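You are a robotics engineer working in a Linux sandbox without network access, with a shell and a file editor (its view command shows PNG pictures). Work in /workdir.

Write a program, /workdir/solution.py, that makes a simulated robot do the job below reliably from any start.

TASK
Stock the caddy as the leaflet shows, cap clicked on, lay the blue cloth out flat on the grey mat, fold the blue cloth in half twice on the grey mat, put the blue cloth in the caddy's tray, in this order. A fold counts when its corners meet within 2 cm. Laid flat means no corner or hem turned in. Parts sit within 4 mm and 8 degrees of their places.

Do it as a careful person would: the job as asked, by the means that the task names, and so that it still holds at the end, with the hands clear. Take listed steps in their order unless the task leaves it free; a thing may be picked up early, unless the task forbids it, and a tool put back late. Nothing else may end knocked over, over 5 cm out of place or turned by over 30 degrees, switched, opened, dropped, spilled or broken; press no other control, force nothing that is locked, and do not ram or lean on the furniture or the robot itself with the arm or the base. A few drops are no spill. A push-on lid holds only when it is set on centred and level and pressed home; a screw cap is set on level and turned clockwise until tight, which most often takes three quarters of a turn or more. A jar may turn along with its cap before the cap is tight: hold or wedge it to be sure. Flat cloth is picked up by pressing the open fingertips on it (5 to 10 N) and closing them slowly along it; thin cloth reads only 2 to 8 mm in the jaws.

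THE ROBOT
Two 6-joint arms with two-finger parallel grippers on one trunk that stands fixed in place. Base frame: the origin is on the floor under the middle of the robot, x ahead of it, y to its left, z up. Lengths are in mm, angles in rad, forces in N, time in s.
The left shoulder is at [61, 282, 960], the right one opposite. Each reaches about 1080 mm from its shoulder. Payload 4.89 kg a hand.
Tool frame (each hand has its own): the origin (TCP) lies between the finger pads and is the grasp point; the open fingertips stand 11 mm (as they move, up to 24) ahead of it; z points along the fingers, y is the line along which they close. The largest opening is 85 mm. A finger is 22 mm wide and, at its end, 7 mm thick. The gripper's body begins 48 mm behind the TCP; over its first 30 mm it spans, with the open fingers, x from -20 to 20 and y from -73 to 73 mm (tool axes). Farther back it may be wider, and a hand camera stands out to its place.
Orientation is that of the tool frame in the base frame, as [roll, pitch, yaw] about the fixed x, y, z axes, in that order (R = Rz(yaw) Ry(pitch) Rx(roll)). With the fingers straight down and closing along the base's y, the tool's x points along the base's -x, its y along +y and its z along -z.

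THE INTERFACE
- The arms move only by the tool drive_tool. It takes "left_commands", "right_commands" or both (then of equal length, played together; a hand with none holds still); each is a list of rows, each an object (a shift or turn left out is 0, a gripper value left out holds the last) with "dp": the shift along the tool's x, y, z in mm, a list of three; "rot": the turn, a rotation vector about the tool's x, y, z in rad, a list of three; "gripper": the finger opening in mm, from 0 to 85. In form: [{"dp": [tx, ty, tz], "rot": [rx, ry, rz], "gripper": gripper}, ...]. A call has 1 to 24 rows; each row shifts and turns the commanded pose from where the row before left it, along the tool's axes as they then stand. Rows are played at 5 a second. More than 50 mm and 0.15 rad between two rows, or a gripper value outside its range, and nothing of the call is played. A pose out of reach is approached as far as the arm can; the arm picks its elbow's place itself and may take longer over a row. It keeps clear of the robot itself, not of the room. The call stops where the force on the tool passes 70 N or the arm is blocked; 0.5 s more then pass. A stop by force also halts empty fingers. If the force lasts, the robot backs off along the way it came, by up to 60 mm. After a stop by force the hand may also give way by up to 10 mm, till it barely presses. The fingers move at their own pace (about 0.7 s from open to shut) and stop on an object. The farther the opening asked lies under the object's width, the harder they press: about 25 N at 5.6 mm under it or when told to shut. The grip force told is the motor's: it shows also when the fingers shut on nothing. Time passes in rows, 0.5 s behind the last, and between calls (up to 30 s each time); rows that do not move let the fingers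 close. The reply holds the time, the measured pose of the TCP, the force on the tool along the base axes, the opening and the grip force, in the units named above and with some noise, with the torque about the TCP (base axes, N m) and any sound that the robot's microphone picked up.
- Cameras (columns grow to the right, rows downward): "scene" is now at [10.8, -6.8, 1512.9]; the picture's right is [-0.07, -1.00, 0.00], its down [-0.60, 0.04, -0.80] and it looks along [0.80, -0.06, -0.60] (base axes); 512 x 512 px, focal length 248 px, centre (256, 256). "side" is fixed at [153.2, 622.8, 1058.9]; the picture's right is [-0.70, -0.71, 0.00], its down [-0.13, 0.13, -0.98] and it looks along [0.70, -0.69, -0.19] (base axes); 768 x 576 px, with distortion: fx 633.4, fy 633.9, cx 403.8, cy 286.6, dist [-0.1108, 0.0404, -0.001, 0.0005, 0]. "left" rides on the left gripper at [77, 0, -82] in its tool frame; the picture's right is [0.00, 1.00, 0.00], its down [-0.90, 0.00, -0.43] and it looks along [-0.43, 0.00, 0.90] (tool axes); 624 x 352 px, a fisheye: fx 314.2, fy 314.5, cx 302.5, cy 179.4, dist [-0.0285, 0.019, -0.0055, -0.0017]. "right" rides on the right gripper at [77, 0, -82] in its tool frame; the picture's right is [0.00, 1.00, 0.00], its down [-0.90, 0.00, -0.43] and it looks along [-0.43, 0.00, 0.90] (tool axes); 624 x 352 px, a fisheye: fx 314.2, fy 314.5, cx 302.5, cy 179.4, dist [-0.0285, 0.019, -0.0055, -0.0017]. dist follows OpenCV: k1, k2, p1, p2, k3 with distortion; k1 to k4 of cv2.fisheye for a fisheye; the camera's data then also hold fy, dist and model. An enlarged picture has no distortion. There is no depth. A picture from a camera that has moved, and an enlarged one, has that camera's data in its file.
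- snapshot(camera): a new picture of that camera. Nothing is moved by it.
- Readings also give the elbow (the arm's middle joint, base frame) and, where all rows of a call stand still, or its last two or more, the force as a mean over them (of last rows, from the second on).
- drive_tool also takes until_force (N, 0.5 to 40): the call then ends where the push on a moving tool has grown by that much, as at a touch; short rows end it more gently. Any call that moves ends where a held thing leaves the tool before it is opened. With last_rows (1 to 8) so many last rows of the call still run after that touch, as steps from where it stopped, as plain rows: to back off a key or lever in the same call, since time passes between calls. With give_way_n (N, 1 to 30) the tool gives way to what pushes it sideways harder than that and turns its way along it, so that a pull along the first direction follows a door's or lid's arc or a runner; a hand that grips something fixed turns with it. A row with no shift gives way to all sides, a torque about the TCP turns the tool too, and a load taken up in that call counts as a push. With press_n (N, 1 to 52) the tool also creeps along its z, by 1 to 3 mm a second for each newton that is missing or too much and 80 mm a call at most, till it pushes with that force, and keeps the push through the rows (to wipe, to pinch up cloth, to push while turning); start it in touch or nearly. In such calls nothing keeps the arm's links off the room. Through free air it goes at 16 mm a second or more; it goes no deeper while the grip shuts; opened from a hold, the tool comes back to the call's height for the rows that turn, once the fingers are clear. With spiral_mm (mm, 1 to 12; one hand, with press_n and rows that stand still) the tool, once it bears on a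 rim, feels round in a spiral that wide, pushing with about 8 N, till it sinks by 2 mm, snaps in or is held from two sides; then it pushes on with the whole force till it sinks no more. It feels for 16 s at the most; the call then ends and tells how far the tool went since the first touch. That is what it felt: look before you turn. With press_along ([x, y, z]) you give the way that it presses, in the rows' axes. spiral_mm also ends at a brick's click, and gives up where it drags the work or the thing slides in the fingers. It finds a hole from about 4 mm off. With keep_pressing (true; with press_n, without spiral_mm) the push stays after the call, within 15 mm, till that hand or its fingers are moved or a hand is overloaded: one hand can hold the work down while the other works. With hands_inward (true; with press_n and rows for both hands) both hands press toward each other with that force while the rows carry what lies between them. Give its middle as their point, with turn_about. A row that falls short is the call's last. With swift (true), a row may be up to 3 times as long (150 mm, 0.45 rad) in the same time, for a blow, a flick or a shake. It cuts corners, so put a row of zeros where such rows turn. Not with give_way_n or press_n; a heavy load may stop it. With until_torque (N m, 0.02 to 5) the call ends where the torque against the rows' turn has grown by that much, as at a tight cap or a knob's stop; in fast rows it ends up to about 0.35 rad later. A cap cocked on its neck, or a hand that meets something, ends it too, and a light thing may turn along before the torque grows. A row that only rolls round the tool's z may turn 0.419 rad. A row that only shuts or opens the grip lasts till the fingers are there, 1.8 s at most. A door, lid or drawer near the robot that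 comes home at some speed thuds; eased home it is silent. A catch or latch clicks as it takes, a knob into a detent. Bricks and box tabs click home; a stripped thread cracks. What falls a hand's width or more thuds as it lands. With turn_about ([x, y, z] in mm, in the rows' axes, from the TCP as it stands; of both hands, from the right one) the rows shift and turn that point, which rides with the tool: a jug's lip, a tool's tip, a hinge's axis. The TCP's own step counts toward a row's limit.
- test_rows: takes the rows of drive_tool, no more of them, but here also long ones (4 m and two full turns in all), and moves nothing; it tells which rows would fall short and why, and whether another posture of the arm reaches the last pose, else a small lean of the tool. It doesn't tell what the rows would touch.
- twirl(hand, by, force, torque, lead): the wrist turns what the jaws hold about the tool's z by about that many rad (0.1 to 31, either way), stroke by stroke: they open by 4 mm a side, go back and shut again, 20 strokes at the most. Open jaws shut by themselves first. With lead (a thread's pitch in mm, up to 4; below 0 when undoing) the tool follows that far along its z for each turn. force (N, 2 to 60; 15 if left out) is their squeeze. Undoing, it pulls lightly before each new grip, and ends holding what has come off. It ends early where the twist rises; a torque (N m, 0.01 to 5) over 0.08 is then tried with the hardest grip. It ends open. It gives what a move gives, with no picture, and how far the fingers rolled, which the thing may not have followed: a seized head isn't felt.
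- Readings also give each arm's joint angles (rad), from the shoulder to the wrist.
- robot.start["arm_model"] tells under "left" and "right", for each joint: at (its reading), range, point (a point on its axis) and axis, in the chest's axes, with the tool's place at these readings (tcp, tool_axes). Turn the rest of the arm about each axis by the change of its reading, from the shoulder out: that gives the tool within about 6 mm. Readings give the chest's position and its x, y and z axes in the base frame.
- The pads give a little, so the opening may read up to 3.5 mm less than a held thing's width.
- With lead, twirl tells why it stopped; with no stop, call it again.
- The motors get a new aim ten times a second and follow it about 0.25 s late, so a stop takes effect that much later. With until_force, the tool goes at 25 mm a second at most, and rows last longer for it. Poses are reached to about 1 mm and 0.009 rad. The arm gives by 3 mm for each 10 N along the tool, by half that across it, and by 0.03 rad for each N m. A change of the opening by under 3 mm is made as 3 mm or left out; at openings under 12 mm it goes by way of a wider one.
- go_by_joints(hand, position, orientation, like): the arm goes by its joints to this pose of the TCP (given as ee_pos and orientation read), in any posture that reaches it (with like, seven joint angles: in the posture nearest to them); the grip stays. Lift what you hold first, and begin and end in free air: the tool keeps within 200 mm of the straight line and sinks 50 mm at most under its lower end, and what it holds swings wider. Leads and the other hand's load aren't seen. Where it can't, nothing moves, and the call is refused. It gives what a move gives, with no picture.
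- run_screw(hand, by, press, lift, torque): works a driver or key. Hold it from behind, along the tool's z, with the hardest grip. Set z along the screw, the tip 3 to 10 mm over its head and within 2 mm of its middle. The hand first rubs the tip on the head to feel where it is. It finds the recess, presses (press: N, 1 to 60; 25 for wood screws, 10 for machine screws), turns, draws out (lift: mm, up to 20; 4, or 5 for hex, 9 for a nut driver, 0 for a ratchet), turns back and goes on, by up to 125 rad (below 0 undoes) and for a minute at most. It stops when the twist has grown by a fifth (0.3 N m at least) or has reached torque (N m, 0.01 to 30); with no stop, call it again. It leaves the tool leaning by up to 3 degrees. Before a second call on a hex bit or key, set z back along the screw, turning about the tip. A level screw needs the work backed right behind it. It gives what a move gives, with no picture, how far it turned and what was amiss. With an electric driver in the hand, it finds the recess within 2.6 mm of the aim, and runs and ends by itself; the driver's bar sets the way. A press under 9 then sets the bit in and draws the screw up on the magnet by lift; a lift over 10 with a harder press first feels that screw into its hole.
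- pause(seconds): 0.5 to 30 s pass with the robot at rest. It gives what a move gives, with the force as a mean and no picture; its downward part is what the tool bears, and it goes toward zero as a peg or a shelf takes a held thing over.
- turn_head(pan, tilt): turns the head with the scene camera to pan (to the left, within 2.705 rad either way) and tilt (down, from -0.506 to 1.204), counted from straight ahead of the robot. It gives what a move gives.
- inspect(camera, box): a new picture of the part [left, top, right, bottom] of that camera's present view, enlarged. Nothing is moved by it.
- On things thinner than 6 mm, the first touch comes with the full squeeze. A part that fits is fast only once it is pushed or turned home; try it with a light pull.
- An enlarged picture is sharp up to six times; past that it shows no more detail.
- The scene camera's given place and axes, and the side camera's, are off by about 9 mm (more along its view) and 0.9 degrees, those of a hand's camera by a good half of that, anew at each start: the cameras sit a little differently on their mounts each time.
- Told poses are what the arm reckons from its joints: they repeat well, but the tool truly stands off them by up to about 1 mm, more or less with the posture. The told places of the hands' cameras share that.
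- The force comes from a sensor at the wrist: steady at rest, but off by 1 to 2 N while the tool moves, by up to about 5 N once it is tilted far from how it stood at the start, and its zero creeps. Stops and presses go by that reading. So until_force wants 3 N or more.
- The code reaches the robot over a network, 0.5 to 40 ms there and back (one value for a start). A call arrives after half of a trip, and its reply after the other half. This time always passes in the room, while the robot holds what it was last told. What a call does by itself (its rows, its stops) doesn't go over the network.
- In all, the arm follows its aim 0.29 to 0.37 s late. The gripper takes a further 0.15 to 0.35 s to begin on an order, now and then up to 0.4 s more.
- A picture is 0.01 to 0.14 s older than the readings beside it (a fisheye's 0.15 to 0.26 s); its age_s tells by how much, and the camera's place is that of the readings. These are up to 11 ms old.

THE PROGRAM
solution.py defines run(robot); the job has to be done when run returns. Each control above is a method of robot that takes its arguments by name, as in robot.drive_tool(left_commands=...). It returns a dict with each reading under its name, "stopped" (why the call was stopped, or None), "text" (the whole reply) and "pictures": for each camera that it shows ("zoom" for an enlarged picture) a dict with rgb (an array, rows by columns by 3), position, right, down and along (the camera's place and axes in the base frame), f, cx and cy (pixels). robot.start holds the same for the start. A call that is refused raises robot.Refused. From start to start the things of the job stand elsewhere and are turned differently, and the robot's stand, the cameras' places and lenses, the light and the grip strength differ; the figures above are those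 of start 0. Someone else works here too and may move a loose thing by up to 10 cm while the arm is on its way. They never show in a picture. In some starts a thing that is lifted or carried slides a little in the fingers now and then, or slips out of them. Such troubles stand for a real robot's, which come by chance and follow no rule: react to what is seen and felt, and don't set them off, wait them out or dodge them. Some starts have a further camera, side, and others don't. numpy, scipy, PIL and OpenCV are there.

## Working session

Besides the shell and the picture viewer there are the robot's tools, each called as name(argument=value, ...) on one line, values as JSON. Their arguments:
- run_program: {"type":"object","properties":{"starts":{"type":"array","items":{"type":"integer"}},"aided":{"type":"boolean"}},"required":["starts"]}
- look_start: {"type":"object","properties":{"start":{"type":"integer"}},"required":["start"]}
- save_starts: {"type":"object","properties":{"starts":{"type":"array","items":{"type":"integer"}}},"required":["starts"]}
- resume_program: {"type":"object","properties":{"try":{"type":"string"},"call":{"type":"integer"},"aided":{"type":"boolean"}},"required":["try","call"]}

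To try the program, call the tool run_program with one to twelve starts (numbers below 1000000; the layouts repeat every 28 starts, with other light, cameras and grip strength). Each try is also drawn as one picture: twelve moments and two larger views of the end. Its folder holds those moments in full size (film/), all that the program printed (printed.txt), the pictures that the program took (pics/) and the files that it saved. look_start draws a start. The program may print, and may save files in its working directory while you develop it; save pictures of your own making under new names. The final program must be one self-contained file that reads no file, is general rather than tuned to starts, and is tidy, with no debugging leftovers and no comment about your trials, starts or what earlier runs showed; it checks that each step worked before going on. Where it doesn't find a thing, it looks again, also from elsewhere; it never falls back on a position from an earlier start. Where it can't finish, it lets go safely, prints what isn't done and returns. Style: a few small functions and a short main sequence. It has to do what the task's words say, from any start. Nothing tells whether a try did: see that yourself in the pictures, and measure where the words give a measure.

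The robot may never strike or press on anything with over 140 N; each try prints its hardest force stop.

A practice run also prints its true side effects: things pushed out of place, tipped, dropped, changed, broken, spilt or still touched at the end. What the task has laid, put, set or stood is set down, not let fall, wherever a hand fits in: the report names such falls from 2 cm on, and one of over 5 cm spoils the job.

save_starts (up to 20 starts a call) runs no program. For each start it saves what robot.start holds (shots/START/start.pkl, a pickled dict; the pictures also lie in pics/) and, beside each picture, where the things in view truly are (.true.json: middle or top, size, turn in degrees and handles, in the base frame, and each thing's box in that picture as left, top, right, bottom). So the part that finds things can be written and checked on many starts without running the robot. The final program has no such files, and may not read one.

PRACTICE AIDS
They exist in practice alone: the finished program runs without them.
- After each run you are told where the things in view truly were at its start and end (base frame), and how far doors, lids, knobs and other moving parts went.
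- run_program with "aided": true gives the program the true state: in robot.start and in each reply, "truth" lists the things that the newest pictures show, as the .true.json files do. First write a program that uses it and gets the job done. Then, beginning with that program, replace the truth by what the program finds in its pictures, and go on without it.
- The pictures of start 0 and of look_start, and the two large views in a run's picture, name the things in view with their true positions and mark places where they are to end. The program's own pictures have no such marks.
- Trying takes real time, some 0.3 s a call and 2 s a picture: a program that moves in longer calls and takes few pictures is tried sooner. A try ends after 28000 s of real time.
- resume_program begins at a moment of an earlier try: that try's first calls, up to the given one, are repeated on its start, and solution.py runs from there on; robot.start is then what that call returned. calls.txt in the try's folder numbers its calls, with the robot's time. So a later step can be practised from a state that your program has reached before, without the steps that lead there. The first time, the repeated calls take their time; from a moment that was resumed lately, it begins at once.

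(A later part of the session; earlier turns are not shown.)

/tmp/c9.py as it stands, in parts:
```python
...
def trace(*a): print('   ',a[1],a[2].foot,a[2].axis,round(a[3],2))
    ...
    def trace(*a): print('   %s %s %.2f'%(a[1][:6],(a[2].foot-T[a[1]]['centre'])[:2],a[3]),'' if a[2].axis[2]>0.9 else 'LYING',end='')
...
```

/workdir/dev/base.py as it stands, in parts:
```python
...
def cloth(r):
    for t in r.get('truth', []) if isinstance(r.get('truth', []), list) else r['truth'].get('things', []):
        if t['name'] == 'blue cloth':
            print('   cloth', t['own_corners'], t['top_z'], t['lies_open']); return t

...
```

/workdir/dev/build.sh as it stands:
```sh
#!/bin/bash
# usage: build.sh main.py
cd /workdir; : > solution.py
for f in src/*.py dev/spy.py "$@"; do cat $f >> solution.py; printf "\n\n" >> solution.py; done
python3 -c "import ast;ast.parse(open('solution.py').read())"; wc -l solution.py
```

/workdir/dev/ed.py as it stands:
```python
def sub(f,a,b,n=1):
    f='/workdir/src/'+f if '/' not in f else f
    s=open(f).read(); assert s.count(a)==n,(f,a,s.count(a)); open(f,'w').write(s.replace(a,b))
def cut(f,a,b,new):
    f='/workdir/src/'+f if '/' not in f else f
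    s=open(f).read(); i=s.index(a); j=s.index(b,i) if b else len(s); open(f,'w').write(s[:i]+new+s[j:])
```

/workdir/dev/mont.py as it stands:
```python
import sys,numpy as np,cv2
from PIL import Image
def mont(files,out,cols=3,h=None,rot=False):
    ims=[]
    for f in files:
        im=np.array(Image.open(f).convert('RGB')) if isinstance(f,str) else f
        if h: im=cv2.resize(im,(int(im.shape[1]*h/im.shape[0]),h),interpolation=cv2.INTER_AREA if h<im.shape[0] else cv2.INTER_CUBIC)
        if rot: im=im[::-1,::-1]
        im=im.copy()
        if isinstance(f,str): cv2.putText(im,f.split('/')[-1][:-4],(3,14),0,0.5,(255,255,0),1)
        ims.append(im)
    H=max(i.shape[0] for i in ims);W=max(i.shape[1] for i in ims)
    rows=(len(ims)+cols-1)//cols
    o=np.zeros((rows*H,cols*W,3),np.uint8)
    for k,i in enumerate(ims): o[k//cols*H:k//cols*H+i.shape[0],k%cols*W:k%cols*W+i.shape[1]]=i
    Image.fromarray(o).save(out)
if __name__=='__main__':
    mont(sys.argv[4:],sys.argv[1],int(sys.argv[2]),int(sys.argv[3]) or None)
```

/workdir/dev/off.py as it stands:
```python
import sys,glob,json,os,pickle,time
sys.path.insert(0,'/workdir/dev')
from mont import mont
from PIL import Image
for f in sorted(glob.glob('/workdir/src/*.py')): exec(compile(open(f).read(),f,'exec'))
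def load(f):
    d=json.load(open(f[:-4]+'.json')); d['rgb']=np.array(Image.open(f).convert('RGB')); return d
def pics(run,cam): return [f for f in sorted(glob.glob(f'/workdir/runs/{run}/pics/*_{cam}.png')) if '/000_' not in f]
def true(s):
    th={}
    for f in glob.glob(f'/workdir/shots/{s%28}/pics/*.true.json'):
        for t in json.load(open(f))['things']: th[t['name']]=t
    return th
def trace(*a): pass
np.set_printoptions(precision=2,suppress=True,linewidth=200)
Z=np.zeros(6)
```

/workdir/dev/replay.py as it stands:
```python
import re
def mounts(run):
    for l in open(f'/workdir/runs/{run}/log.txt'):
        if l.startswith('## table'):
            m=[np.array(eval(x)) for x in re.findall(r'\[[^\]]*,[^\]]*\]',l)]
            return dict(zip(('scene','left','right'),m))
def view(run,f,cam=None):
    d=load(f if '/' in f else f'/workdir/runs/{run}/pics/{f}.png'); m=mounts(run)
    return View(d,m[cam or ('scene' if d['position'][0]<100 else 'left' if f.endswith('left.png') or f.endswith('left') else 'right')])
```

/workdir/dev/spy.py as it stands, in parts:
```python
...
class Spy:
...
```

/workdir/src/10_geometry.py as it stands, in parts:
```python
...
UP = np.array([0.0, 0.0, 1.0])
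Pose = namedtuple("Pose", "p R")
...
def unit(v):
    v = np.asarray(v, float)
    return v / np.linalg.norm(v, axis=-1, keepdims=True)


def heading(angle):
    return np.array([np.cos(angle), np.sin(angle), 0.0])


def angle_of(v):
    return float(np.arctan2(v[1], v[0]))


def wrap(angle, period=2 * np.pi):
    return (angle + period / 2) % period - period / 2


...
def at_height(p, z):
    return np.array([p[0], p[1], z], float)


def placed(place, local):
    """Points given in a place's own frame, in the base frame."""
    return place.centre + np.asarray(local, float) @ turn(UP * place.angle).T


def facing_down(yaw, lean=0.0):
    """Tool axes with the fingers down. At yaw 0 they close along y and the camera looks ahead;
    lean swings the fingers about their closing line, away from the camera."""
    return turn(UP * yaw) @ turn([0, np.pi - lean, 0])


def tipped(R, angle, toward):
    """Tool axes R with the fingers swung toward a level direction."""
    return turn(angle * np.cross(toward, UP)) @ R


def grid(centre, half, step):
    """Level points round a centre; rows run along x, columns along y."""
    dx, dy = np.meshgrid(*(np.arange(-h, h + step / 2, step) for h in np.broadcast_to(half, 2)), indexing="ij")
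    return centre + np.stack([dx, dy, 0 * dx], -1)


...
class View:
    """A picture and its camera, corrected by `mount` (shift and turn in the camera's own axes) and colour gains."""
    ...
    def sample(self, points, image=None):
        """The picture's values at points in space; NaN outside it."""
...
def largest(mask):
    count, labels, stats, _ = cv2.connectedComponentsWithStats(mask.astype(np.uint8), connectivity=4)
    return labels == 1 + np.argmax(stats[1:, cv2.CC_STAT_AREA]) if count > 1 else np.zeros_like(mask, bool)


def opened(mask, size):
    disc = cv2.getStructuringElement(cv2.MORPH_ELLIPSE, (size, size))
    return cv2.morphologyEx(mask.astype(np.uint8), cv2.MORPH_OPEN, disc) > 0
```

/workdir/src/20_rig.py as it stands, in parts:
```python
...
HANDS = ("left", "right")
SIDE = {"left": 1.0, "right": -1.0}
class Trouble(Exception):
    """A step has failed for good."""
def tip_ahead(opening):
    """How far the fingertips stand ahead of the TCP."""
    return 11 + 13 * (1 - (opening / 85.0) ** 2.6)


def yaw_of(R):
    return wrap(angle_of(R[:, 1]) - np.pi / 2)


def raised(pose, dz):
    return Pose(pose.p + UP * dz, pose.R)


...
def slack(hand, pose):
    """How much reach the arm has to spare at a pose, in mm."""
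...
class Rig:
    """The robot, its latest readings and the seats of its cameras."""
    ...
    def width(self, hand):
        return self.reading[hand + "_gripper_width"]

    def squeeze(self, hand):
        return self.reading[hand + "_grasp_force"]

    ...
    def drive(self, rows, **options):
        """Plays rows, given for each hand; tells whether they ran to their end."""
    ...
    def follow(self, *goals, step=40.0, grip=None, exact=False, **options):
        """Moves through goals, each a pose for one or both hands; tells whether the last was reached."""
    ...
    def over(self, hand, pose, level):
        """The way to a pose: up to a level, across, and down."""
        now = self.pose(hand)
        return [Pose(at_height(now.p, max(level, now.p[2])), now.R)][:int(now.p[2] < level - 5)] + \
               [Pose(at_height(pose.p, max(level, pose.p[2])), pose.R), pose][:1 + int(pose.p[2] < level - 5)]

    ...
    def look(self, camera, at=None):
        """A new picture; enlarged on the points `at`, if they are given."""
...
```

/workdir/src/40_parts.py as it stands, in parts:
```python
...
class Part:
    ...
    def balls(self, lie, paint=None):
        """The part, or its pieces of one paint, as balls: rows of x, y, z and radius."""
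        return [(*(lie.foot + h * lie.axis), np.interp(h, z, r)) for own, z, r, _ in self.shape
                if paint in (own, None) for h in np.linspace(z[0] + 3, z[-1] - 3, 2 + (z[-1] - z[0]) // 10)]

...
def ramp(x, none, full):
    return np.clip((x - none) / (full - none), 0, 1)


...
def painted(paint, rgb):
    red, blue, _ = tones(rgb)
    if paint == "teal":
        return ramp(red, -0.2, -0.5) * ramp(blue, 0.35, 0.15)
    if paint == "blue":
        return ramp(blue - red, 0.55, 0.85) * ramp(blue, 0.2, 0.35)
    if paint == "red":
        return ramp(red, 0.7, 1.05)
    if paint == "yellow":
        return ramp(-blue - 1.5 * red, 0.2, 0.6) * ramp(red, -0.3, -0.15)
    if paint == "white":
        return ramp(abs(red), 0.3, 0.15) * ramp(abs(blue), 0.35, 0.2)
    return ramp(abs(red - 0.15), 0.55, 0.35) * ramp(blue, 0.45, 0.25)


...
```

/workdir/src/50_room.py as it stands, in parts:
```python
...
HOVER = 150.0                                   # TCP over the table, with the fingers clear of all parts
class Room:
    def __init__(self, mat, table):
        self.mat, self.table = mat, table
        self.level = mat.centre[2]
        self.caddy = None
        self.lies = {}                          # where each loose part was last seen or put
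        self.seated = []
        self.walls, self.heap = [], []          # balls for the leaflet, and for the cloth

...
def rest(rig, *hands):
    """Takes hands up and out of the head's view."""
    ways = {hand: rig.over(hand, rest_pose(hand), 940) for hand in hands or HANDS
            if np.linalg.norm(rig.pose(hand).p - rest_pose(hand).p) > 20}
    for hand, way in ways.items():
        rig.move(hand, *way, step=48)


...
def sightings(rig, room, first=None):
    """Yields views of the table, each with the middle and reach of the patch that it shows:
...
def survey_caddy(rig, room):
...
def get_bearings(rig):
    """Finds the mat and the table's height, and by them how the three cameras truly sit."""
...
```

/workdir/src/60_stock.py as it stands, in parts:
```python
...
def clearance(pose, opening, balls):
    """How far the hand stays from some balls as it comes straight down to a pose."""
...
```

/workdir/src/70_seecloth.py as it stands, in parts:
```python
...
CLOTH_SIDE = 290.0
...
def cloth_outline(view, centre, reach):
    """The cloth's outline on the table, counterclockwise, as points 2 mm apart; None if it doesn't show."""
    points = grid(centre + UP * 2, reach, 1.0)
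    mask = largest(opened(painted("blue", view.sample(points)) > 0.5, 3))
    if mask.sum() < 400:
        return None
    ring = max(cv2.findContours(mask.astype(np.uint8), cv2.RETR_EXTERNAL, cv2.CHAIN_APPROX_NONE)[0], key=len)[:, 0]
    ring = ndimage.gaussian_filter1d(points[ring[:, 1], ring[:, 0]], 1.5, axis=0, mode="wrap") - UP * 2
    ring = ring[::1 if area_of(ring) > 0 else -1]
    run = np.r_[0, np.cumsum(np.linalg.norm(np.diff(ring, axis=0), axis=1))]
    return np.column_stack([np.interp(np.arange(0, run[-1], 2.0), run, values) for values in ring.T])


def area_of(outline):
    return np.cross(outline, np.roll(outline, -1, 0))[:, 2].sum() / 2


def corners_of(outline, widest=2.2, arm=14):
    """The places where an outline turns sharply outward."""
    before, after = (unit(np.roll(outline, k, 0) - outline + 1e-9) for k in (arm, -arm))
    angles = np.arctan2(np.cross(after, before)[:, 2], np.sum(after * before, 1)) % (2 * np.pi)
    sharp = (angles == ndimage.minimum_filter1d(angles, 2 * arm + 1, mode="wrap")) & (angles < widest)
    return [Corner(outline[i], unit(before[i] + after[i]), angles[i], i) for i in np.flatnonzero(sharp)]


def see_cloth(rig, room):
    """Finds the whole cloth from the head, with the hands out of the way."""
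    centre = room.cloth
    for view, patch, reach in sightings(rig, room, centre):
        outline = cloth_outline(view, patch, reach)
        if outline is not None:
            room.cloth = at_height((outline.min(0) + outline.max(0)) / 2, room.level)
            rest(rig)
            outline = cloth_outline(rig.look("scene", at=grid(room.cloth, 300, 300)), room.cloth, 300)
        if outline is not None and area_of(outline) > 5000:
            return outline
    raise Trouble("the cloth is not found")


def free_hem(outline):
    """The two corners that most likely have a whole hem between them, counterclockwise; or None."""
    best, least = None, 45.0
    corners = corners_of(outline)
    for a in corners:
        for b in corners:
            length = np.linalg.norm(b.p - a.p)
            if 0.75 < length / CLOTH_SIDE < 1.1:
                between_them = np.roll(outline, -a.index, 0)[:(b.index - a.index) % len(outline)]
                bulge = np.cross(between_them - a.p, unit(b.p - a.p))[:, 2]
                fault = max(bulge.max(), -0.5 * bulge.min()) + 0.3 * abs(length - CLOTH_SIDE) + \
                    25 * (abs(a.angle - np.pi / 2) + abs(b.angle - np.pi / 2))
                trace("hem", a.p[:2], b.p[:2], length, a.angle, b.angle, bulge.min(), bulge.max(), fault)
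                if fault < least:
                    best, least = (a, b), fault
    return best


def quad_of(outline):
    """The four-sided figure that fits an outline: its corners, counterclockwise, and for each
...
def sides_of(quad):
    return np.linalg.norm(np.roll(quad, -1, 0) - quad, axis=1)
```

View /tmp/a.png

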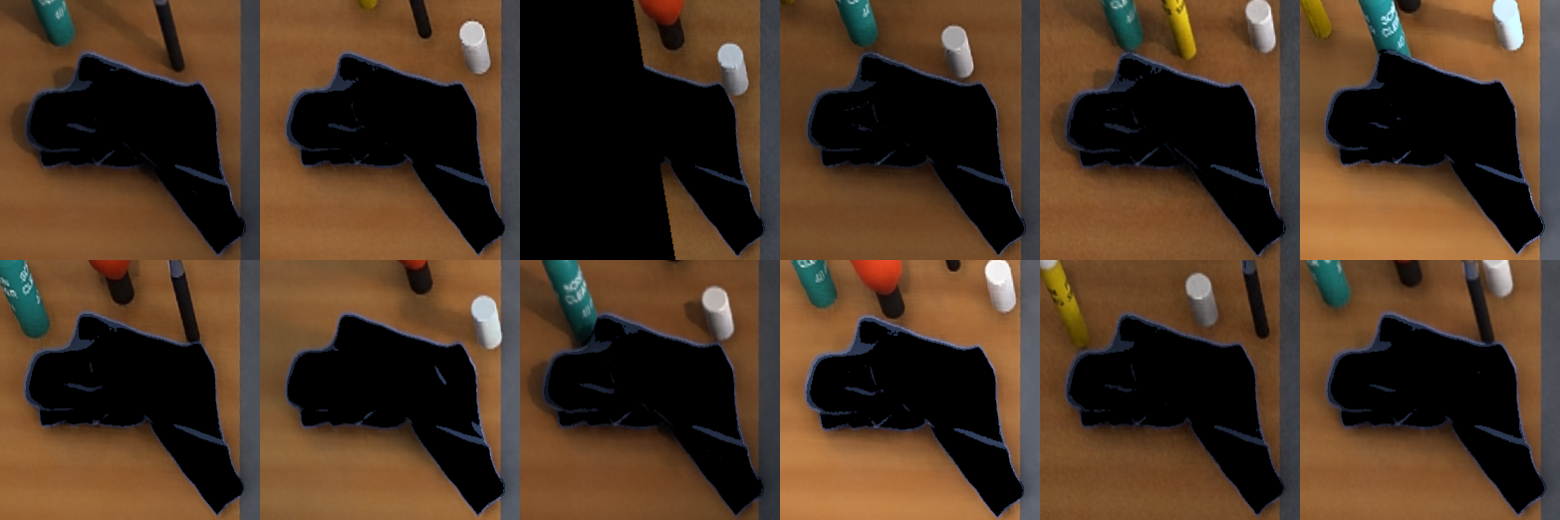

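```bash
cd /workdir; python3 - <<'E'
exec(open('dev/ed.py').read())
sub('40_parts.py','ramp(blue - red, 0.55, 0.85) * ramp(blue, 0.2, 0.35)','ramp(blue - red, 0.35, 0.6) * ramp(blue, 0.12, 0.24)')
sub('70_seecloth.py','''    mask = largest(opened(painted("blue", view.sample(points)) > 0.5, 3))
''','''    mask = ~opened(~largest(opened(painted("blue", view.sample(points)) > 0.5, 3)), 7)
''')
cut('70_seecloth.py','def see_cloth','def free_hem','''def see_cloth(rig, room, hands=HANDS):
    """The cloth's whole outline, seen from the head with the free hands out of the way."""
    def look_at(centre):
        rest(rig, *hands)
        outline = cloth_outline(rig.look("scene", at=grid(centre, 270, 270)), centre, 270)
        if outline is not None:
            room.cloth = at_height((outline.min(0) + outline.max(0)) / 2, room.level)
        return outline if outline is not None and abs(outline - centre).max() < 262 else None

    for _ in range(2):
        outline = look_at(room.cloth)
        if outline is not None:
            return outline
    for view, patch, reach in sightings(rig, room, room.cloth):
        outline = cloth_outline(view, patch, reach)
        if outline is not None:
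            look_at(outline.mean(0))
            outline = look_at(room.cloth)
        if outline is not None:
            return outline
    raise Trouble("the cloth is not found")


''')
sub('50_room.py','''        self.caddy = None
''','''        self.caddy = None
        self.cloth = mat.centre                 # where the cloth was last seen or put
''')
E
cat > src/75_cloth.py <<'E'
# ---------------------------------------------------------------- handling the cloth

# A pinch is a point for the fingertips and a yaw; the cloth's ridge between the jaws runs along heading(yaw).
Pinch = namedtuple("Pinch", "p yaw")
PINCH_OPENING = 30.0


def pinch_pose(room, hand, pinch):
    """The hand's pose with its fingertips on the table at a pinch; None if that is out of reach or hemmed in."""
    for lean in (0, 0.1, -0.1, 0.2, -0.2, 0.3, -0.3, 0.45, -0.45):
        R = facing_down(pinch.yaw, lean)
        pose = Pose(at_height(pinch.p, room.level + 11 * abs(np.sin(lean))) - tip_ahead(PINCH_OPENING) * R[:, 2], R)
        if slack(hand, raised(pose, 70)) > 3 and abs(pinch.yaw) < 2.65:
            return pose if clearance(pose, PINCH_OPENING, room.balls() + room.walls) > 3 else None
    return None


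def carrying_pose(hand, pinch):
    """The hand's pose with its fingertips at a pinch in the air, leaning outward as far as the reach needs."""
    outward = unit(at_height(pinch.p - [60, 420 * SIDE[hand], 0], 0))
    for lean in np.arange(0, 1.0, 0.05):
        R = tipped(facing_down(pinch.yaw), lean, outward)
        pose = Pose(pinch.p - tip_ahead(0) * R[:, 2], R)
        if slack(hand, pose) > 8:
            break
    return pose


def pinch_of(rig, hand):
    pose = rig.pose(hand)
    return Pinch(pose.p + tip_ahead(0) * pose.R[:, 2], yaw_of(pose.R))


def hover(rig, room, pinches):
    """Brings the hands over their pinches; returns what each hand's camera sees round its pinch."""
    ways = {hand: rig.over(hand, raised(pinch_pose(room, hand, pinch), 70), room.level + HOVER)
            for hand, pinch in pinches.items()}
    rig.follow(*({hand: way[max(k - len(way), -len(way))] if k < len(way) else way[-1] for hand, way in ways.items()}
                 for k in range(3)), grip=60, step=48, exact=True)
    return {hand: rig.look(hand, at=grid(pinch.p, 55, 55)) for hand, pinch in pinches.items()}


def holds_cloth(rig, *hands):
    return all(1.0 < rig.width(hand) < 14 for hand in hands) and "left the tool" not in str(rig.reading["stopped"])


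def pinch_up(rig, room, pinches):
    """Presses the open fingertips on the cloth and closes them along it; tells whether each hand holds cloth."""
    poses = {hand: pinch_pose(room, hand, pinch) for hand, pinch in pinches.items()}
    if any(pose is None for pose in poses.values()):
        return False
    rig.follow({hand: raised(pose, 45) for hand, pose in poses.items()}, grip=PINCH_OPENING, exact=True)
    rig.follow({hand: raised(pose, 7) for hand, pose in poses.items()}, step=12)
    rig.drive({hand: [{}, {}] for hand in poses}, press_n=6)
    rig.drive({hand: [{"gripper": opening} for opening in (22, 14, 7, 0, 0)] for hand in poses}, press_n=6)
    trace("pinch", {hand: (rig.width(hand), rig.squeeze(hand)) for hand in poses})
    return holds_cloth(rig, *poses)


def sweep(rig, *stops, step=22, **options):
    """Moves the pinching hands through stops, each a pinch for each hand; tells whether they still hold the cloth."""
    rig.follow(*({hand: carrying_pose(hand, pinch) for hand, pinch in stop.items()} for stop in stops), step=step, **options)
    return holds_cloth(rig, *stops[0])


def lifted(rig, room, hands, height):
    return {hand: Pinch(at_height(pinch_of(rig, hand).p, room.level + height), pinch_of(rig, hand).yaw) for hand in hands}


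def abreast(middle, angle, span, yaws):
    """Pinches for both hands, a span apart on a line turned from the y axis by an angle."""
    return {hand: Pinch(middle + SIDE[hand] * span / 2 * heading(angle + np.pi / 2), yaws[hand] + angle) for hand in HANDS}


def stretch(rig, most):
    """Draws the hands apart till the cloth is taut between them; returns their span."""
    left, right = (pinch_of(rig, hand).p for hand in HANDS)
    way = unit(left - right) * (most - np.linalg.norm(left - right)) / 2
    rig.follow({hand: Pose(rig.pose(hand).p + SIDE[hand] * way, rig.pose(hand).R) for hand in HANDS}, step=1.5, until_force=3)
    span = np.linalg.norm(pinch_of(rig, "left").p - pinch_of(rig, "right").p)
    trace("stretch", np.linalg.norm(left - right), span, most)
    return span - 3


def laying_way(end, travel, length, drag):
    """The way of a held edge that lays a hanging length of cloth down and drags it on to an end."""
    return [end - travel * back + UP * height for back, height in (
        (length + drag, length + 20), (length + drag - 10, length - 20), (drag + 10, 28), (5, 8), (0, 4))]


def release(rig, room, hands):
    """Opens the hands on the table and takes them up."""
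    rig.drive({hand: [{"gripper": opening} for opening in (12, 24, 36, 36)] for hand in hands})
    rig.follow(*({hand: carrying_pose(hand, pinch) for hand, pinch in lifted(rig, room, hands, height).items()}
                 for height in (40, HOVER - 25)), step=25)


def give_up(rig, room, hands):
    """Lets down whatever of the cloth the hands still hold."""
    sweep(rig, lifted(rig, room, hands, 25), until_force=10)
    release(rig, room, hands)


def corner_near(view, corner):
    """A corner of the cloth as a close view shows it; None if it is no longer there."""
    outline = cloth_outline(view, corner.p, 60)
    found = [] if outline is None else [other for other in corners_of(outline, 2.4, 9)
                                        if np.linalg.norm(other.p - corner.p) < 30 and other.inward @ corner.inward > 0.5]
    best = min(found, key=lambda other: (other.p - corner.p) @ corner.inward, default=None)
    trace("corner", corner.p[:2], best and best.p[:2] - corner.p[:2], best and best.angle)
    return best and corner._replace(p=best.p)


def pinch_corners(rig, room, corners, yaws, depth=21):
    """Pinches a corner with each hand, after a close look at it."""
    def pinches():
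        return {hand: Pinch(corner.p + depth * corner.inward, yaws[hand]) for hand, corner in corners.items()}

    views = hover(rig, room, pinches())
    corners = {hand: corner_near(views[hand], corner) for hand, corner in corners.items()}
    return all(corners.values()) and pinch_up(rig, room, pinches())


def yaws_for(room, points, angle):
    """Yaws, counted from an angle, that put both hands' ridges on the line between two points."""
    yaws = {}
    for hand, p in points.items():
        usable = [yaw for yaw in (-SIDE[hand] * np.pi / 2, SIDE[hand] * np.pi / 2) if pinch_pose(room, hand, Pinch(p, yaw + angle))]
        if not usable:
            return None
        yaws[hand] = usable[0]
    return yaws


def draw_out(rig, room, outline):
    """Lifts the cloth by a tip and trails it out on the table, still held; returns its outline, or None."""
    middle = outline.mean(0)
    for tip in sorted(corners_of(outline, 2.6), key=lambda c: 40 * c.angle - np.linalg.norm(c.p - middle)):
        yaw = wrap(angle_of(tip.inward), np.pi)
        if pinch_pose(room, "left", Pinch(tip.p + 24 * tip.inward, yaw)):
            break
    else:
        raise Trouble("the cloth is out of reach")
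    end, length = placed(room.mat, (-95, 470, 0)), 1.33 * CLOTH_SIDE
    way = [{"left": Pinch(p, np.clip(yaw, -0.5, 0.5))} for p in laying_way(end, heading(room.mat.angle + np.pi / 2), length, 50)]
    if pinch_corners(rig, room, {"left": tip}, {"left": yaw}, 24) and sweep(rig, lifted(rig, room, ["left"], 250), *way):
        room.cloth = end - [0, length / 2, 0]
        return see_cloth(rig, room, ["right"])
    return None


def unravel(rig, room, outline):
    """Lays the cloth out doubled but askew, so that a whole hem shows: it is held by one corner,
    and by a hem near the opposite corner."""
    outline = draw_out(rig, room, outline)
    if outline is None:
        return give_up(rig, room, ["left"])
    held = pinch_of(rig, "left")
    k = np.argmax(np.linalg.norm(outline - held.p, axis=1))
    trace("kite", outline[k], np.linalg.norm(outline[k] - held.p))
    if np.linalg.norm(outline[k] - held.p) < 1.12 * CLOTH_SIDE:
        return release(rig, room, ["left"])
    hem = np.roll(outline, -k, 0)[-V["P"] // 2 - 8:-V["P"] // 2 + 8]
    along = unit(hem[-1] - hem[0])
    pinch = Pinch(hem.mean(0) + 12 * np.cross(UP, along), angle_of(-along))
    hover(rig, room, {"right": pinch})
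    if not pinch_up(rig, room, {"right": pinch}):
        return give_up(rig, room, HANDS)
    yaws, end = {"left": held.yaw, "right": np.pi / 2}, placed(room.mat, (-170, 70, 0))
    way = laying_way(end, -heading(room.mat.angle), 0.8 * CLOTH_SIDE, 25)
    span = np.linalg.norm(pinch.p - held.p)
    if sweep(rig, lifted(rig, room, HANDS, 200), abreast(at_height(end + [80, 0, 0], way[0][2] + 20), 0, span, yaws)):
        span = stretch(rig, 1.25 * CLOTH_SIDE)
        room.cloth = end + [110, 0, 0]
        if sweep(rig, *(abreast(p, 0, span, yaws) for p in way)):
            return release(rig, room, HANDS)
    give_up(rig, room, HANDS)


def spread(rig, room, a, b):
    """Lifts the cloth by the corners of a hem and lays it out on the mat, that hem leading."""
    corners = dict(zip(HANDS, sorted((a, b), key=lambda corner: -corner.p[1])))
    angle = angle_of(corners["left"].p - corners["right"].p) - np.pi / 2
    yaws = yaws_for(room, {hand: corner.p + 21 * corner.inward for hand, corner in corners.items()}, angle)
    if not yaws:
        return False
    if pinch_corners(rig, room, corners, {hand: yaws[hand] + angle for hand in HANDS}):
        travel = heading(room.mat.angle) * (1 if b.p[1] > a.p[1] else -1)
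        room.cloth = placed(room.mat, (-40, 25, 0))
        way = laying_way(room.cloth + travel * (CLOTH_SIDE / 2 - 12), travel, CLOTH_SIDE - 12, V["drag"])
        span = np.linalg.norm(pinch_of(rig, "left").p - pinch_of(rig, "right").p)
        if sweep(rig, lifted(rig, room, HANDS, 150), abreast(at_height(room.cloth, way[0][2] + 15), room.mat.angle, span, yaws)):
            span = stretch(rig, CLOTH_SIDE - 10)
            if sweep(rig, *(abreast(p, room.mat.angle, span, yaws) for p in way)):
                release(rig, room, HANDS)
                return True
    give_up(rig, room, HANDS)
    return True
E
cat > /tmp/m2.py <<'E'
V = {"P": 60, "drag": 25}
def run(robot):
    rig = Rig(Spy(robot))
    k = int(abs(robot.start["left_ee_pos"][0]) * 10) % 3
    V["P"] = (60, 80, 100)[k]
    try:
        room = get_bearings(rig)
        trace("table", rig.mounts["scene"].round(5).tolist(), rig.mounts["left"].round(5).tolist(), rig.mounts["right"].round(5).tolist(), V)
        trace("gains", {k: np.round(v, 3).tolist() for k, v in rig.gains.items()})
        survey_caddy(rig, room)
        n = 0
        for attempt in range(6):
            outline = see_cloth(rig, room)
            quad, strays = quad_of(outline)
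            trace("state", attempt, area_of(outline) / CLOTH_SIDE ** 2, sides_of(quad), strays)
            if n == 3: break
            hem = free_hem(outline)
            if area_of(outline) > 0.8 * CLOTH_SIDE ** 2:
                corners = corners_of(outline, 2.5)
                four = [min(corners, key=lambda c: np.linalg.norm(c.p - p)) for p in quad]
                i = np.argmin((quad + np.roll(quad, -1, 0))[:, 0] * (1 if n == 1 else -1))
                hem = four[i], four[(i + 1) % 4]
            if hem and spread(rig, room, *hem): n += 1
            else: unravel(rig, room, outline)
        print("done", V, rig.reading["time_s"])
    except Trouble as e:
        print("trouble", e)
E
sed -i 's/^    rig.follow(\*({hand: way\[max(k - len(way), -len(way))\] if k < len(way) else way\[-1\] for hand, way in ways.items()}$/    rig.follow(*({hand: way[min(k, len(way) - 1)] for hand, way in ways.items()}/' src/75_cloth.py; grep -n "min(k, len" src/75_cloth.py; dev/build.sh /tmp/m2.py
```

```text
38:    rig.follow(*({hand: way[min(k, len(way) - 1)] for hand, way in ways.items()}
1434 solution.py
```

run_program(starts=[1,4,9,12,16,22], aided=true)

```text
start 1: the program ran to its end; ended at 272 s after 126 calls; force stops 0; side effects: none; picture: runs/015_start1/film.png
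truly, at the start (base frame, mm): screen cleaner middle [1001.0, 185.0, 786.0], turned -68.0 degrees; dust blower middle [864.0, 264.0, 796.0], turned -91.0 degrees; lens brush middle [948.0, 209.0, 787.0], turned -77.0 degrees; swab tube middle [855.0, 364.0, 781.0], turned -53.0 degrees; sprayer cap middle [856.0, 199.0, 753.0], turned -101.0 degrees; blue cloth middle [756.0, 256.0, 757.0], its own corners [[801.0, 354.0, 741.0], [755.0, 279.0, 741.0], [644.0, 172.0, 741.0], [820.0, 243.0, 741.0]], 21% lying open; grey mat top [825.0, -50.0, 740.0], turned -90.0 degrees; caddy's tray top [775.0, -372.0, 744.0], turned -90.0 degrees; screen care caddy middle [800.0, -372.0, 753.0], turned -90.0 degrees
truly, at the end (base frame, mm): screen cleaner middle [1001.0, 185.0, 786.0], turned -68.0 degrees; dust blower middle [864.0, 264.0, 796.0], turned -91.0 degrees; lens brush middle [948.0, 209.0, 787.0], turned -77.0 degrees; swab tube middle [855.0, 364.0, 781.0], turned -53.0 degrees; sprayer cap middle [856.0, 199.0, 753.0], turned -101.0 degrees; blue cloth middle [805.0, -18.0, 742.0], its own corners [[929.0, -178.0, 746.0], [654.0, -148.0, 741.0], [672.0, 142.0, 748.0], [930.0, 86.0, 741.0]], 95% lying open; grey mat top [825.0, -50.0, 740.0], turned -90.0 degrees; caddy's tray top [775.0, -372.0, 744.0], turned -90.0 degrees; screen care caddy middle [800.0, -372.0, 753.0], turned -90.0 degrees
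done {'P': 100, 'drag': 25} 272.1

start 4: the program ran to its end; ended at 241 s after 117 calls; force stops 0; side effects: none; picture: runs/015_start4/film.png
truly, at the start (base frame, mm): screen cleaner middle [833.0, 322.0, 786.0], turned -112.0 degrees; dust blower middle [911.0, 234.0, 796.0], turned -111.0 degrees; lens brush middle [918.0, 172.0, 787.0], turned -79.0 degrees; swab tube middle [946.0, 350.0, 781.0], turned -123.0 degrees; sprayer cap middle [835.0, 187.0, 753.0], turned -81.0 degrees; blue cloth middle [756.0, 257.0, 757.0], its own corners [[800.0, 354.0, 741.0], [754.0, 279.0, 741.0], [644.0, 172.0, 741.0], [820.0, 243.0, 741.0]], 21% lying open; grey mat top [825.0, -50.0, 740.0], turned -90.0 degrees; caddy's tray top [775.0, -372.0, 744.0], turned -90.0 degrees
truly, at the end (base frame, mm): screen cleaner middle [833.0, 322.0, 786.0], turned -112.0 degrees; dust blower middle [911.0, 234.0, 796.0], turned -111.0 degrees; lens brush middle [918.0, 172.0, 787.0], turned -79.0 degrees; swab tube middle [946.0, 350.0, 781.0], turned -123.0 degrees; sprayer cap middle [837.0, 190.0, 753.0], turned -85.0 degrees; blue cloth middle [710.0, -29.0, 744.0], its own corners [[612.0, 122.0, 746.0], [849.0, 29.0, 741.0], [744.0, -226.0, 741.0], [767.0, -78.0, 742.0]], 62% lying open; grey mat top [825.0, -50.0, 740.0], turned -90.0 degrees; caddy's tray top [775.0, -372.0, 744.0], turned -90.0 degrees; screen care caddy middle [800.0, -372.0, 753.0], turned -90.0 degrees
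done {'P': 100, 'drag': 25} 241.4

start 9: the program ran to its end; ended at 280 s after 126 calls; force stops 0; side effects: none; picture: runs/015_start9/film.png
truly, at the start (base frame, mm): screen cleaner middle [833.0, 190.0, 786.0], turned -98.0 degrees; dust blower middle [927.0, 246.0, 796.0], turned -68.0 degrees; lens brush middle [978.0, 187.0, 787.0], turned -103.0 degrees; swab tube middle [858.0, 281.0, 781.0], turned -81.0 degrees; sprayer cap middle [899.0, 161.0, 753.0], turned -85.0 degrees; blue cloth middle [756.0, 256.0, 757.0], its own corners [[801.0, 354.0, 741.0], [755.0, 279.0, 741.0], [644.0, 172.0, 741.0], [820.0, 243.0, 741.0]], 21% lying open; grey mat top [825.0, -50.0, 740.0], turned -90.0 degrees; caddy's tray top [775.0, -372.0, 744.0], turned -90.0 degrees
truly, at the end (base frame, mm): screen cleaner middle [833.0, 190.0, 786.0], turned -98.0 degrees; dust blower middle [927.0, 246.0, 796.0], turned -68.0 degrees; lens brush middle [978.0, 187.0, 787.0], turned -103.0 degrees; swab tube middle [858.0, 281.0, 781.0], turned -81.0 degrees; sprayer cap middle [899.0, 161.0, 753.0], turned -85.0 degrees; blue cloth middle [802.0, -25.0, 743.0], its own corners [[929.0, -166.0, 741.0], [938.0, 110.0, 742.0], [658.0, 126.0, 743.0], [669.0, -154.0, 747.0]], 90% lying open; grey mat top [825.0, -50.0, 740.0], turned -90.0 degrees; caddy's tray top [775.0, -372.0, 744.0], turned -90.0 degrees; screen care caddy middle [800.0, -372.0, 753.0], turned -90.0 degrees
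done {'P': 60, 'drag': 25} 279.6

start 12: the program ran to its end; ended at 271 s after 127 calls; force stops 0; side effects: none; picture: runs/015_start12/film.png
truly, at the start (base frame, mm): screen cleaner middle [1013.0, 310.0, 786.0], turned -97.0 degrees; dust blower middle [940.0, 214.0, 796.0], turned -97.0 degrees; lens brush middle [869.0, 226.0, 787.0], turned -82.0 degrees; swab tube middle [901.0, 284.0, 781.0], turned -70.0 degrees; sprayer cap middle [840.0, 173.0, 753.0], turned -73.0 degrees; blue cloth middle [756.0, 256.0, 757.0], its own corners [[801.0, 354.0, 741.0], [755.0, 279.0, 741.0], [644.0, 172.0, 741.0], [820.0, 243.0, 741.0]], 21% lying open; grey mat top [825.0, -50.0, 740.0], turned -90.0 degrees; caddy's tray top [775.0, -372.0, 744.0], turned -90.0 degrees
truly, at the end (base frame, mm): screen cleaner middle [1013.0, 310.0, 786.0], turned -97.0 degrees; dust blower middle [940.0, 214.0, 796.0], turned -96.0 degrees; lens brush middle [869.0, 226.0, 787.0], turned -82.0 degrees; swab tube middle [901.0, 284.0, 781.0], turned -70.0 degrees; sprayer cap middle [840.0, 173.0, 753.0], turned -73.0 degrees; blue cloth middle [798.0, -25.0, 742.0], its own corners [[929.0, -174.0, 743.0], [656.0, -168.0, 742.0], [651.0, 125.0, 744.0], [941.0, 114.0, 741.0]], 95% lying open; grey mat top [825.0, -50.0, 740.0], turned -90.0 degrees; caddy's tray top [775.0, -372.0, 744.0], turned -90.0 degrees; screen care caddy middle [800.0, -372.0, 753.0], turned -90.0 degrees
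done {'P': 80, 'drag': 25} 270.8

start 16: the program ran to its end; ended at 333 s after 144 calls; force stops 0; side effects: none; picture: runs/015_start16/film.png
truly, at the start (base frame, mm): screen cleaner middle [837.0, 293.0, 786.0], turned -98.0 degrees; dust blower middle [898.0, 281.0, 796.0], turned -104.0 degrees; lens brush middle [944.0, 192.0, 787.0], turned -86.0 degrees; swab tube middle [871.0, 369.0, 781.0], turned -53.0 degrees; sprayer cap middle [862.0, 179.0, 753.0], turned -121.0 degrees; blue cloth middle [756.0, 256.0, 757.0], its own corners [[801.0, 354.0, 741.0], [755.0, 279.0, 741.0], [644.0, 172.0, 741.0], [820.0, 243.0, 741.0]], 21% lying open; grey mat top [825.0, -50.0, 740.0], turned -90.0 degrees; caddy's tray top [775.0, -372.0, 744.0], turned -90.0 degrees; screen care caddy middle [800.0, -372.0, 753.0], turned -90.0 degrees
truly, at the end (base frame, mm): screen cleaner middle [837.0, 293.0, 786.0], turned -98.0 degrees; dust blower middle [898.0, 281.0, 796.0], turned -104.0 degrees; lens brush middle [944.0, 192.0, 787.0], turned -86.0 degrees; swab tube middle [871.0, 369.0, 781.0], turned -53.0 degrees; sprayer cap middle [862.0, 179.0, 753.0], turned -121.0 degrees; blue cloth middle [800.0, -15.0, 742.0], its own corners [[664.0, 141.0, 741.0], [651.0, -149.0, 741.0], [930.0, -172.0, 741.0], [934.0, 119.0, 746.0]], 94% lying open; grey mat top [825.0, -50.0, 740.0], turned -90.0 degrees; caddy's tray top [775.0, -372.0, 744.0], turned -90.0 degrees; screen care caddy middle [800.0, -372.0, 753.0], turned -90.0 degrees
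done {'P': 80, 'drag': 25} 333.3

start 22: the program ran to its end; ended at 206 s after 99 calls; force stops 0; side effects: none; picture: runs/015_start22/film.png
truly, at the start (base frame, mm): screen cleaner middle [1030.0, 191.0, 786.0], turned -51.0 degrees; dust blower middle [931.0, 260.0, 796.0], turned -96.0 degrees; lens brush middle [831.0, 207.0, 787.0], turned -124.0 degrees; swab tube middle [914.0, 354.0, 781.0], turned -109.0 degrees; sprayer cap middle [952.0, 182.0, 753.0], turned -122.0 degrees; blue cloth middle [756.0, 256.0, 757.0], its own corners [[801.0, 354.0, 741.0], [755.0, 279.0, 741.0], [644.0, 172.0, 741.0], [820.0, 243.0, 741.0]], 21% lying open; grey mat top [825.0, -50.0, 740.0], turned -90.0 degrees; caddy's tray top [775.0, -372.0, 744.0], turned -90.0 degrees; screen care caddy middle [800.0, -372.0, 753.0], turned -90.0 degrees
truly, at the end (base frame, mm): screen cleaner middle [1030.0, 191.0, 786.0], turned -51.0 degrees; dust blower middle [931.0, 260.0, 796.0], turned -96.0 degrees; lens brush middle [831.0, 207.0, 787.0], turned -124.0 degrees; swab tube middle [914.0, 354.0, 781.0], turned -109.0 degrees; sprayer cap middle [952.0, 182.0, 753.0], turned -122.0 degrees; blue cloth middle [733.0, -57.0, 743.0], its own corners [[798.0, -247.0, 741.0], [749.0, -140.0, 749.0], [639.0, 121.0, 758.0], [895.0, 27.0, 741.0]], 73% lying open; grey mat top [825.0, -50.0, 740.0], turned -90.0 degrees; caddy's tray top [775.0, -372.0, 744.0], turned -90.0 degrees; screen care caddy middle [800.0, -372.0, 753.0], turned -90.0 degrees
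done {'P': 80, 'drag': 25} 206.4
```

```bash
cd /workdir; cat >> dev/replay.py <<'E'
def gains(run):
    for l in open(f'/workdir/runs/{run}/log.txt'):
        if l.startswith('## gains'): return {k:np.array(v) for k,v in eval(l[9:]).items()}
    return dict.fromkeys(('scene','left','right'),1.0)
def heads(run,skip=2):
    out=[]
    for f in pics(run,'zoom'):
        d=load(f)
        if d['position'][0]<100: out.append((f,View(d,mounts(run)['scene'],gains(run)['scene'])))
    return out[skip:]
def top(v,c=None,half=200,label=None,step=1.):
    if c is None:
        o=cloth_outline(v,np.array([800.,50,740]),450)
        c=np.array([800.,-30,740]) if o is None else (o.min(0)+o.max(0))/2
    im=np.nan_to_num(v.sample(grid(c,half,step))).clip(0,255).astype(np.uint8)[::-1,::-1].copy()
    if label: cv2.putText(im,label,(3,16),0,0.6,(255,255,0),2)
    return im
def sheet(runs,cols,skip=2,h=None,half=200):
    ims=[]
    for r in runs:
        row=[top(v,label=r[9:]+':'+f[-12:-9],half=half) for f,v in heads(r,skip)][:cols]
        ims+=row+[np.zeros((5,5,3),np.uint8)]*(cols-len(row))
    mont(ims,'/tmp/a.png',cols,h or 1600//cols)
E
cat > /tmp/t.py <<'E'
exec(open('dev/off.py').read()); exec(open('dev/replay.py').read())
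sheet([r[5:] for r in sorted(glob.glob('runs/015_start*'))],8,skip=3)
E
python3 /tmp/t.py; for s in 4 22; do echo == $s; grep -E "^## (state|corner|pinch|kite|stretch)|!!" runs/015_start$s/log.txt | sed -E "s/the force on the tool changed[^|]*/FORCE/; s/\{'stopped in.*//" | cut -c1-150 | tail -n +3; done
```

```text
== 4
## state 0 0.239 [149.47 127.66 104.38 249.09] [23.18 29.41  6.38 16.18]
## corner [645.41 173.36] [-0.02  1.32] 1.644
## pinch {'left': (2.7, 23.5)}
## kite [666.52 103.82 740.89] 322.737
## state 1 0.410 [281.64  55.41 218.68 464.05] [99.43 32.   36.72 31.59]
## corner [665.52 104.43] [ 2.9  -0.22] 1.563
## pinch {'left': (2.3, 22.1)}
## kite [719.87 136.12 740.89] 285.273
## state 2 0.334 [170.31 256.52  67.96 296.05] [18.38 53.11 11.91 10.31]
## corner [747.76 447.83] [ -1.48 -12.3 ] 2.159
## corner [667.29 176.03] [-5.42 -0.95] 1.892
## pinch {'left': (8.8, 7.0), 'right': (2.1, 17.2)}
## stretch 242.938 278.384 280.000
## state 3 0.636 [132.76 298.92 253.37 292.64] [22.89 15.02 17.41 27.31]
## corner [864.02  13.86] None None
## corner [ 743.15 -222.93] [-0.33 -1.47] 1.428
## state 4 0.636 [132.63 298.66 254.05 292.87] [22.97 15.12 18.05 27.05]
## corner [864.09  12.86] None None
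## corner [ 745.04 -222.6 ] [-2.53 -2.62] 1.404
## state 5 0.636 [133.12 298.56 253.19 292.3 ] [23.   15.56 17.57 26.99]
== 22
## state 0 0.235 [151.99 122.68 104.85 249.89] [22.23 31.88  9.11 17.5 ]
## corner [646.18 173.26] [-0.86 -0.01] 1.633
## pinch {'left': (7.9, 18.7)}
## kite [802.9  108.91 740.16] 321.325
## state 1 0.350 [356.36 146.39 268.02  79.54] [12.5  47.25 20.24 17.79]
## corner [681.64 423.17] [-5.01 -3.21] 1.525
## corner [717.9  160.96] [-8.11 -0.13] 1.722
## pinch {'left': (2.9, 3.6), 'right': (2.9, 3.0)}
## stretch 231.870 279.408 280.000
## state 2 0.744 [165.24 289.07 267.12 310.56] [11.65  3.87  5.07  6.67]
## corner [892.57  28.01] [1.78 1.53] 1.778
## corner [ 796.03 -244.19] [-0.8  -0.57] 1.598
## state 3 0.743 [165.01 288.93 267.31 310.68] [12.14  3.81  5.18  6.71]
## corner [893.06  27.47] [1.61 0.38] 1.832
## corner [ 797.72 -243.98] [-0.82 -0.97] 1.550
## state 4 0.744 [165.01 288.97 267.43 310.71] [12.19  3.82  5.18  6.43]
```

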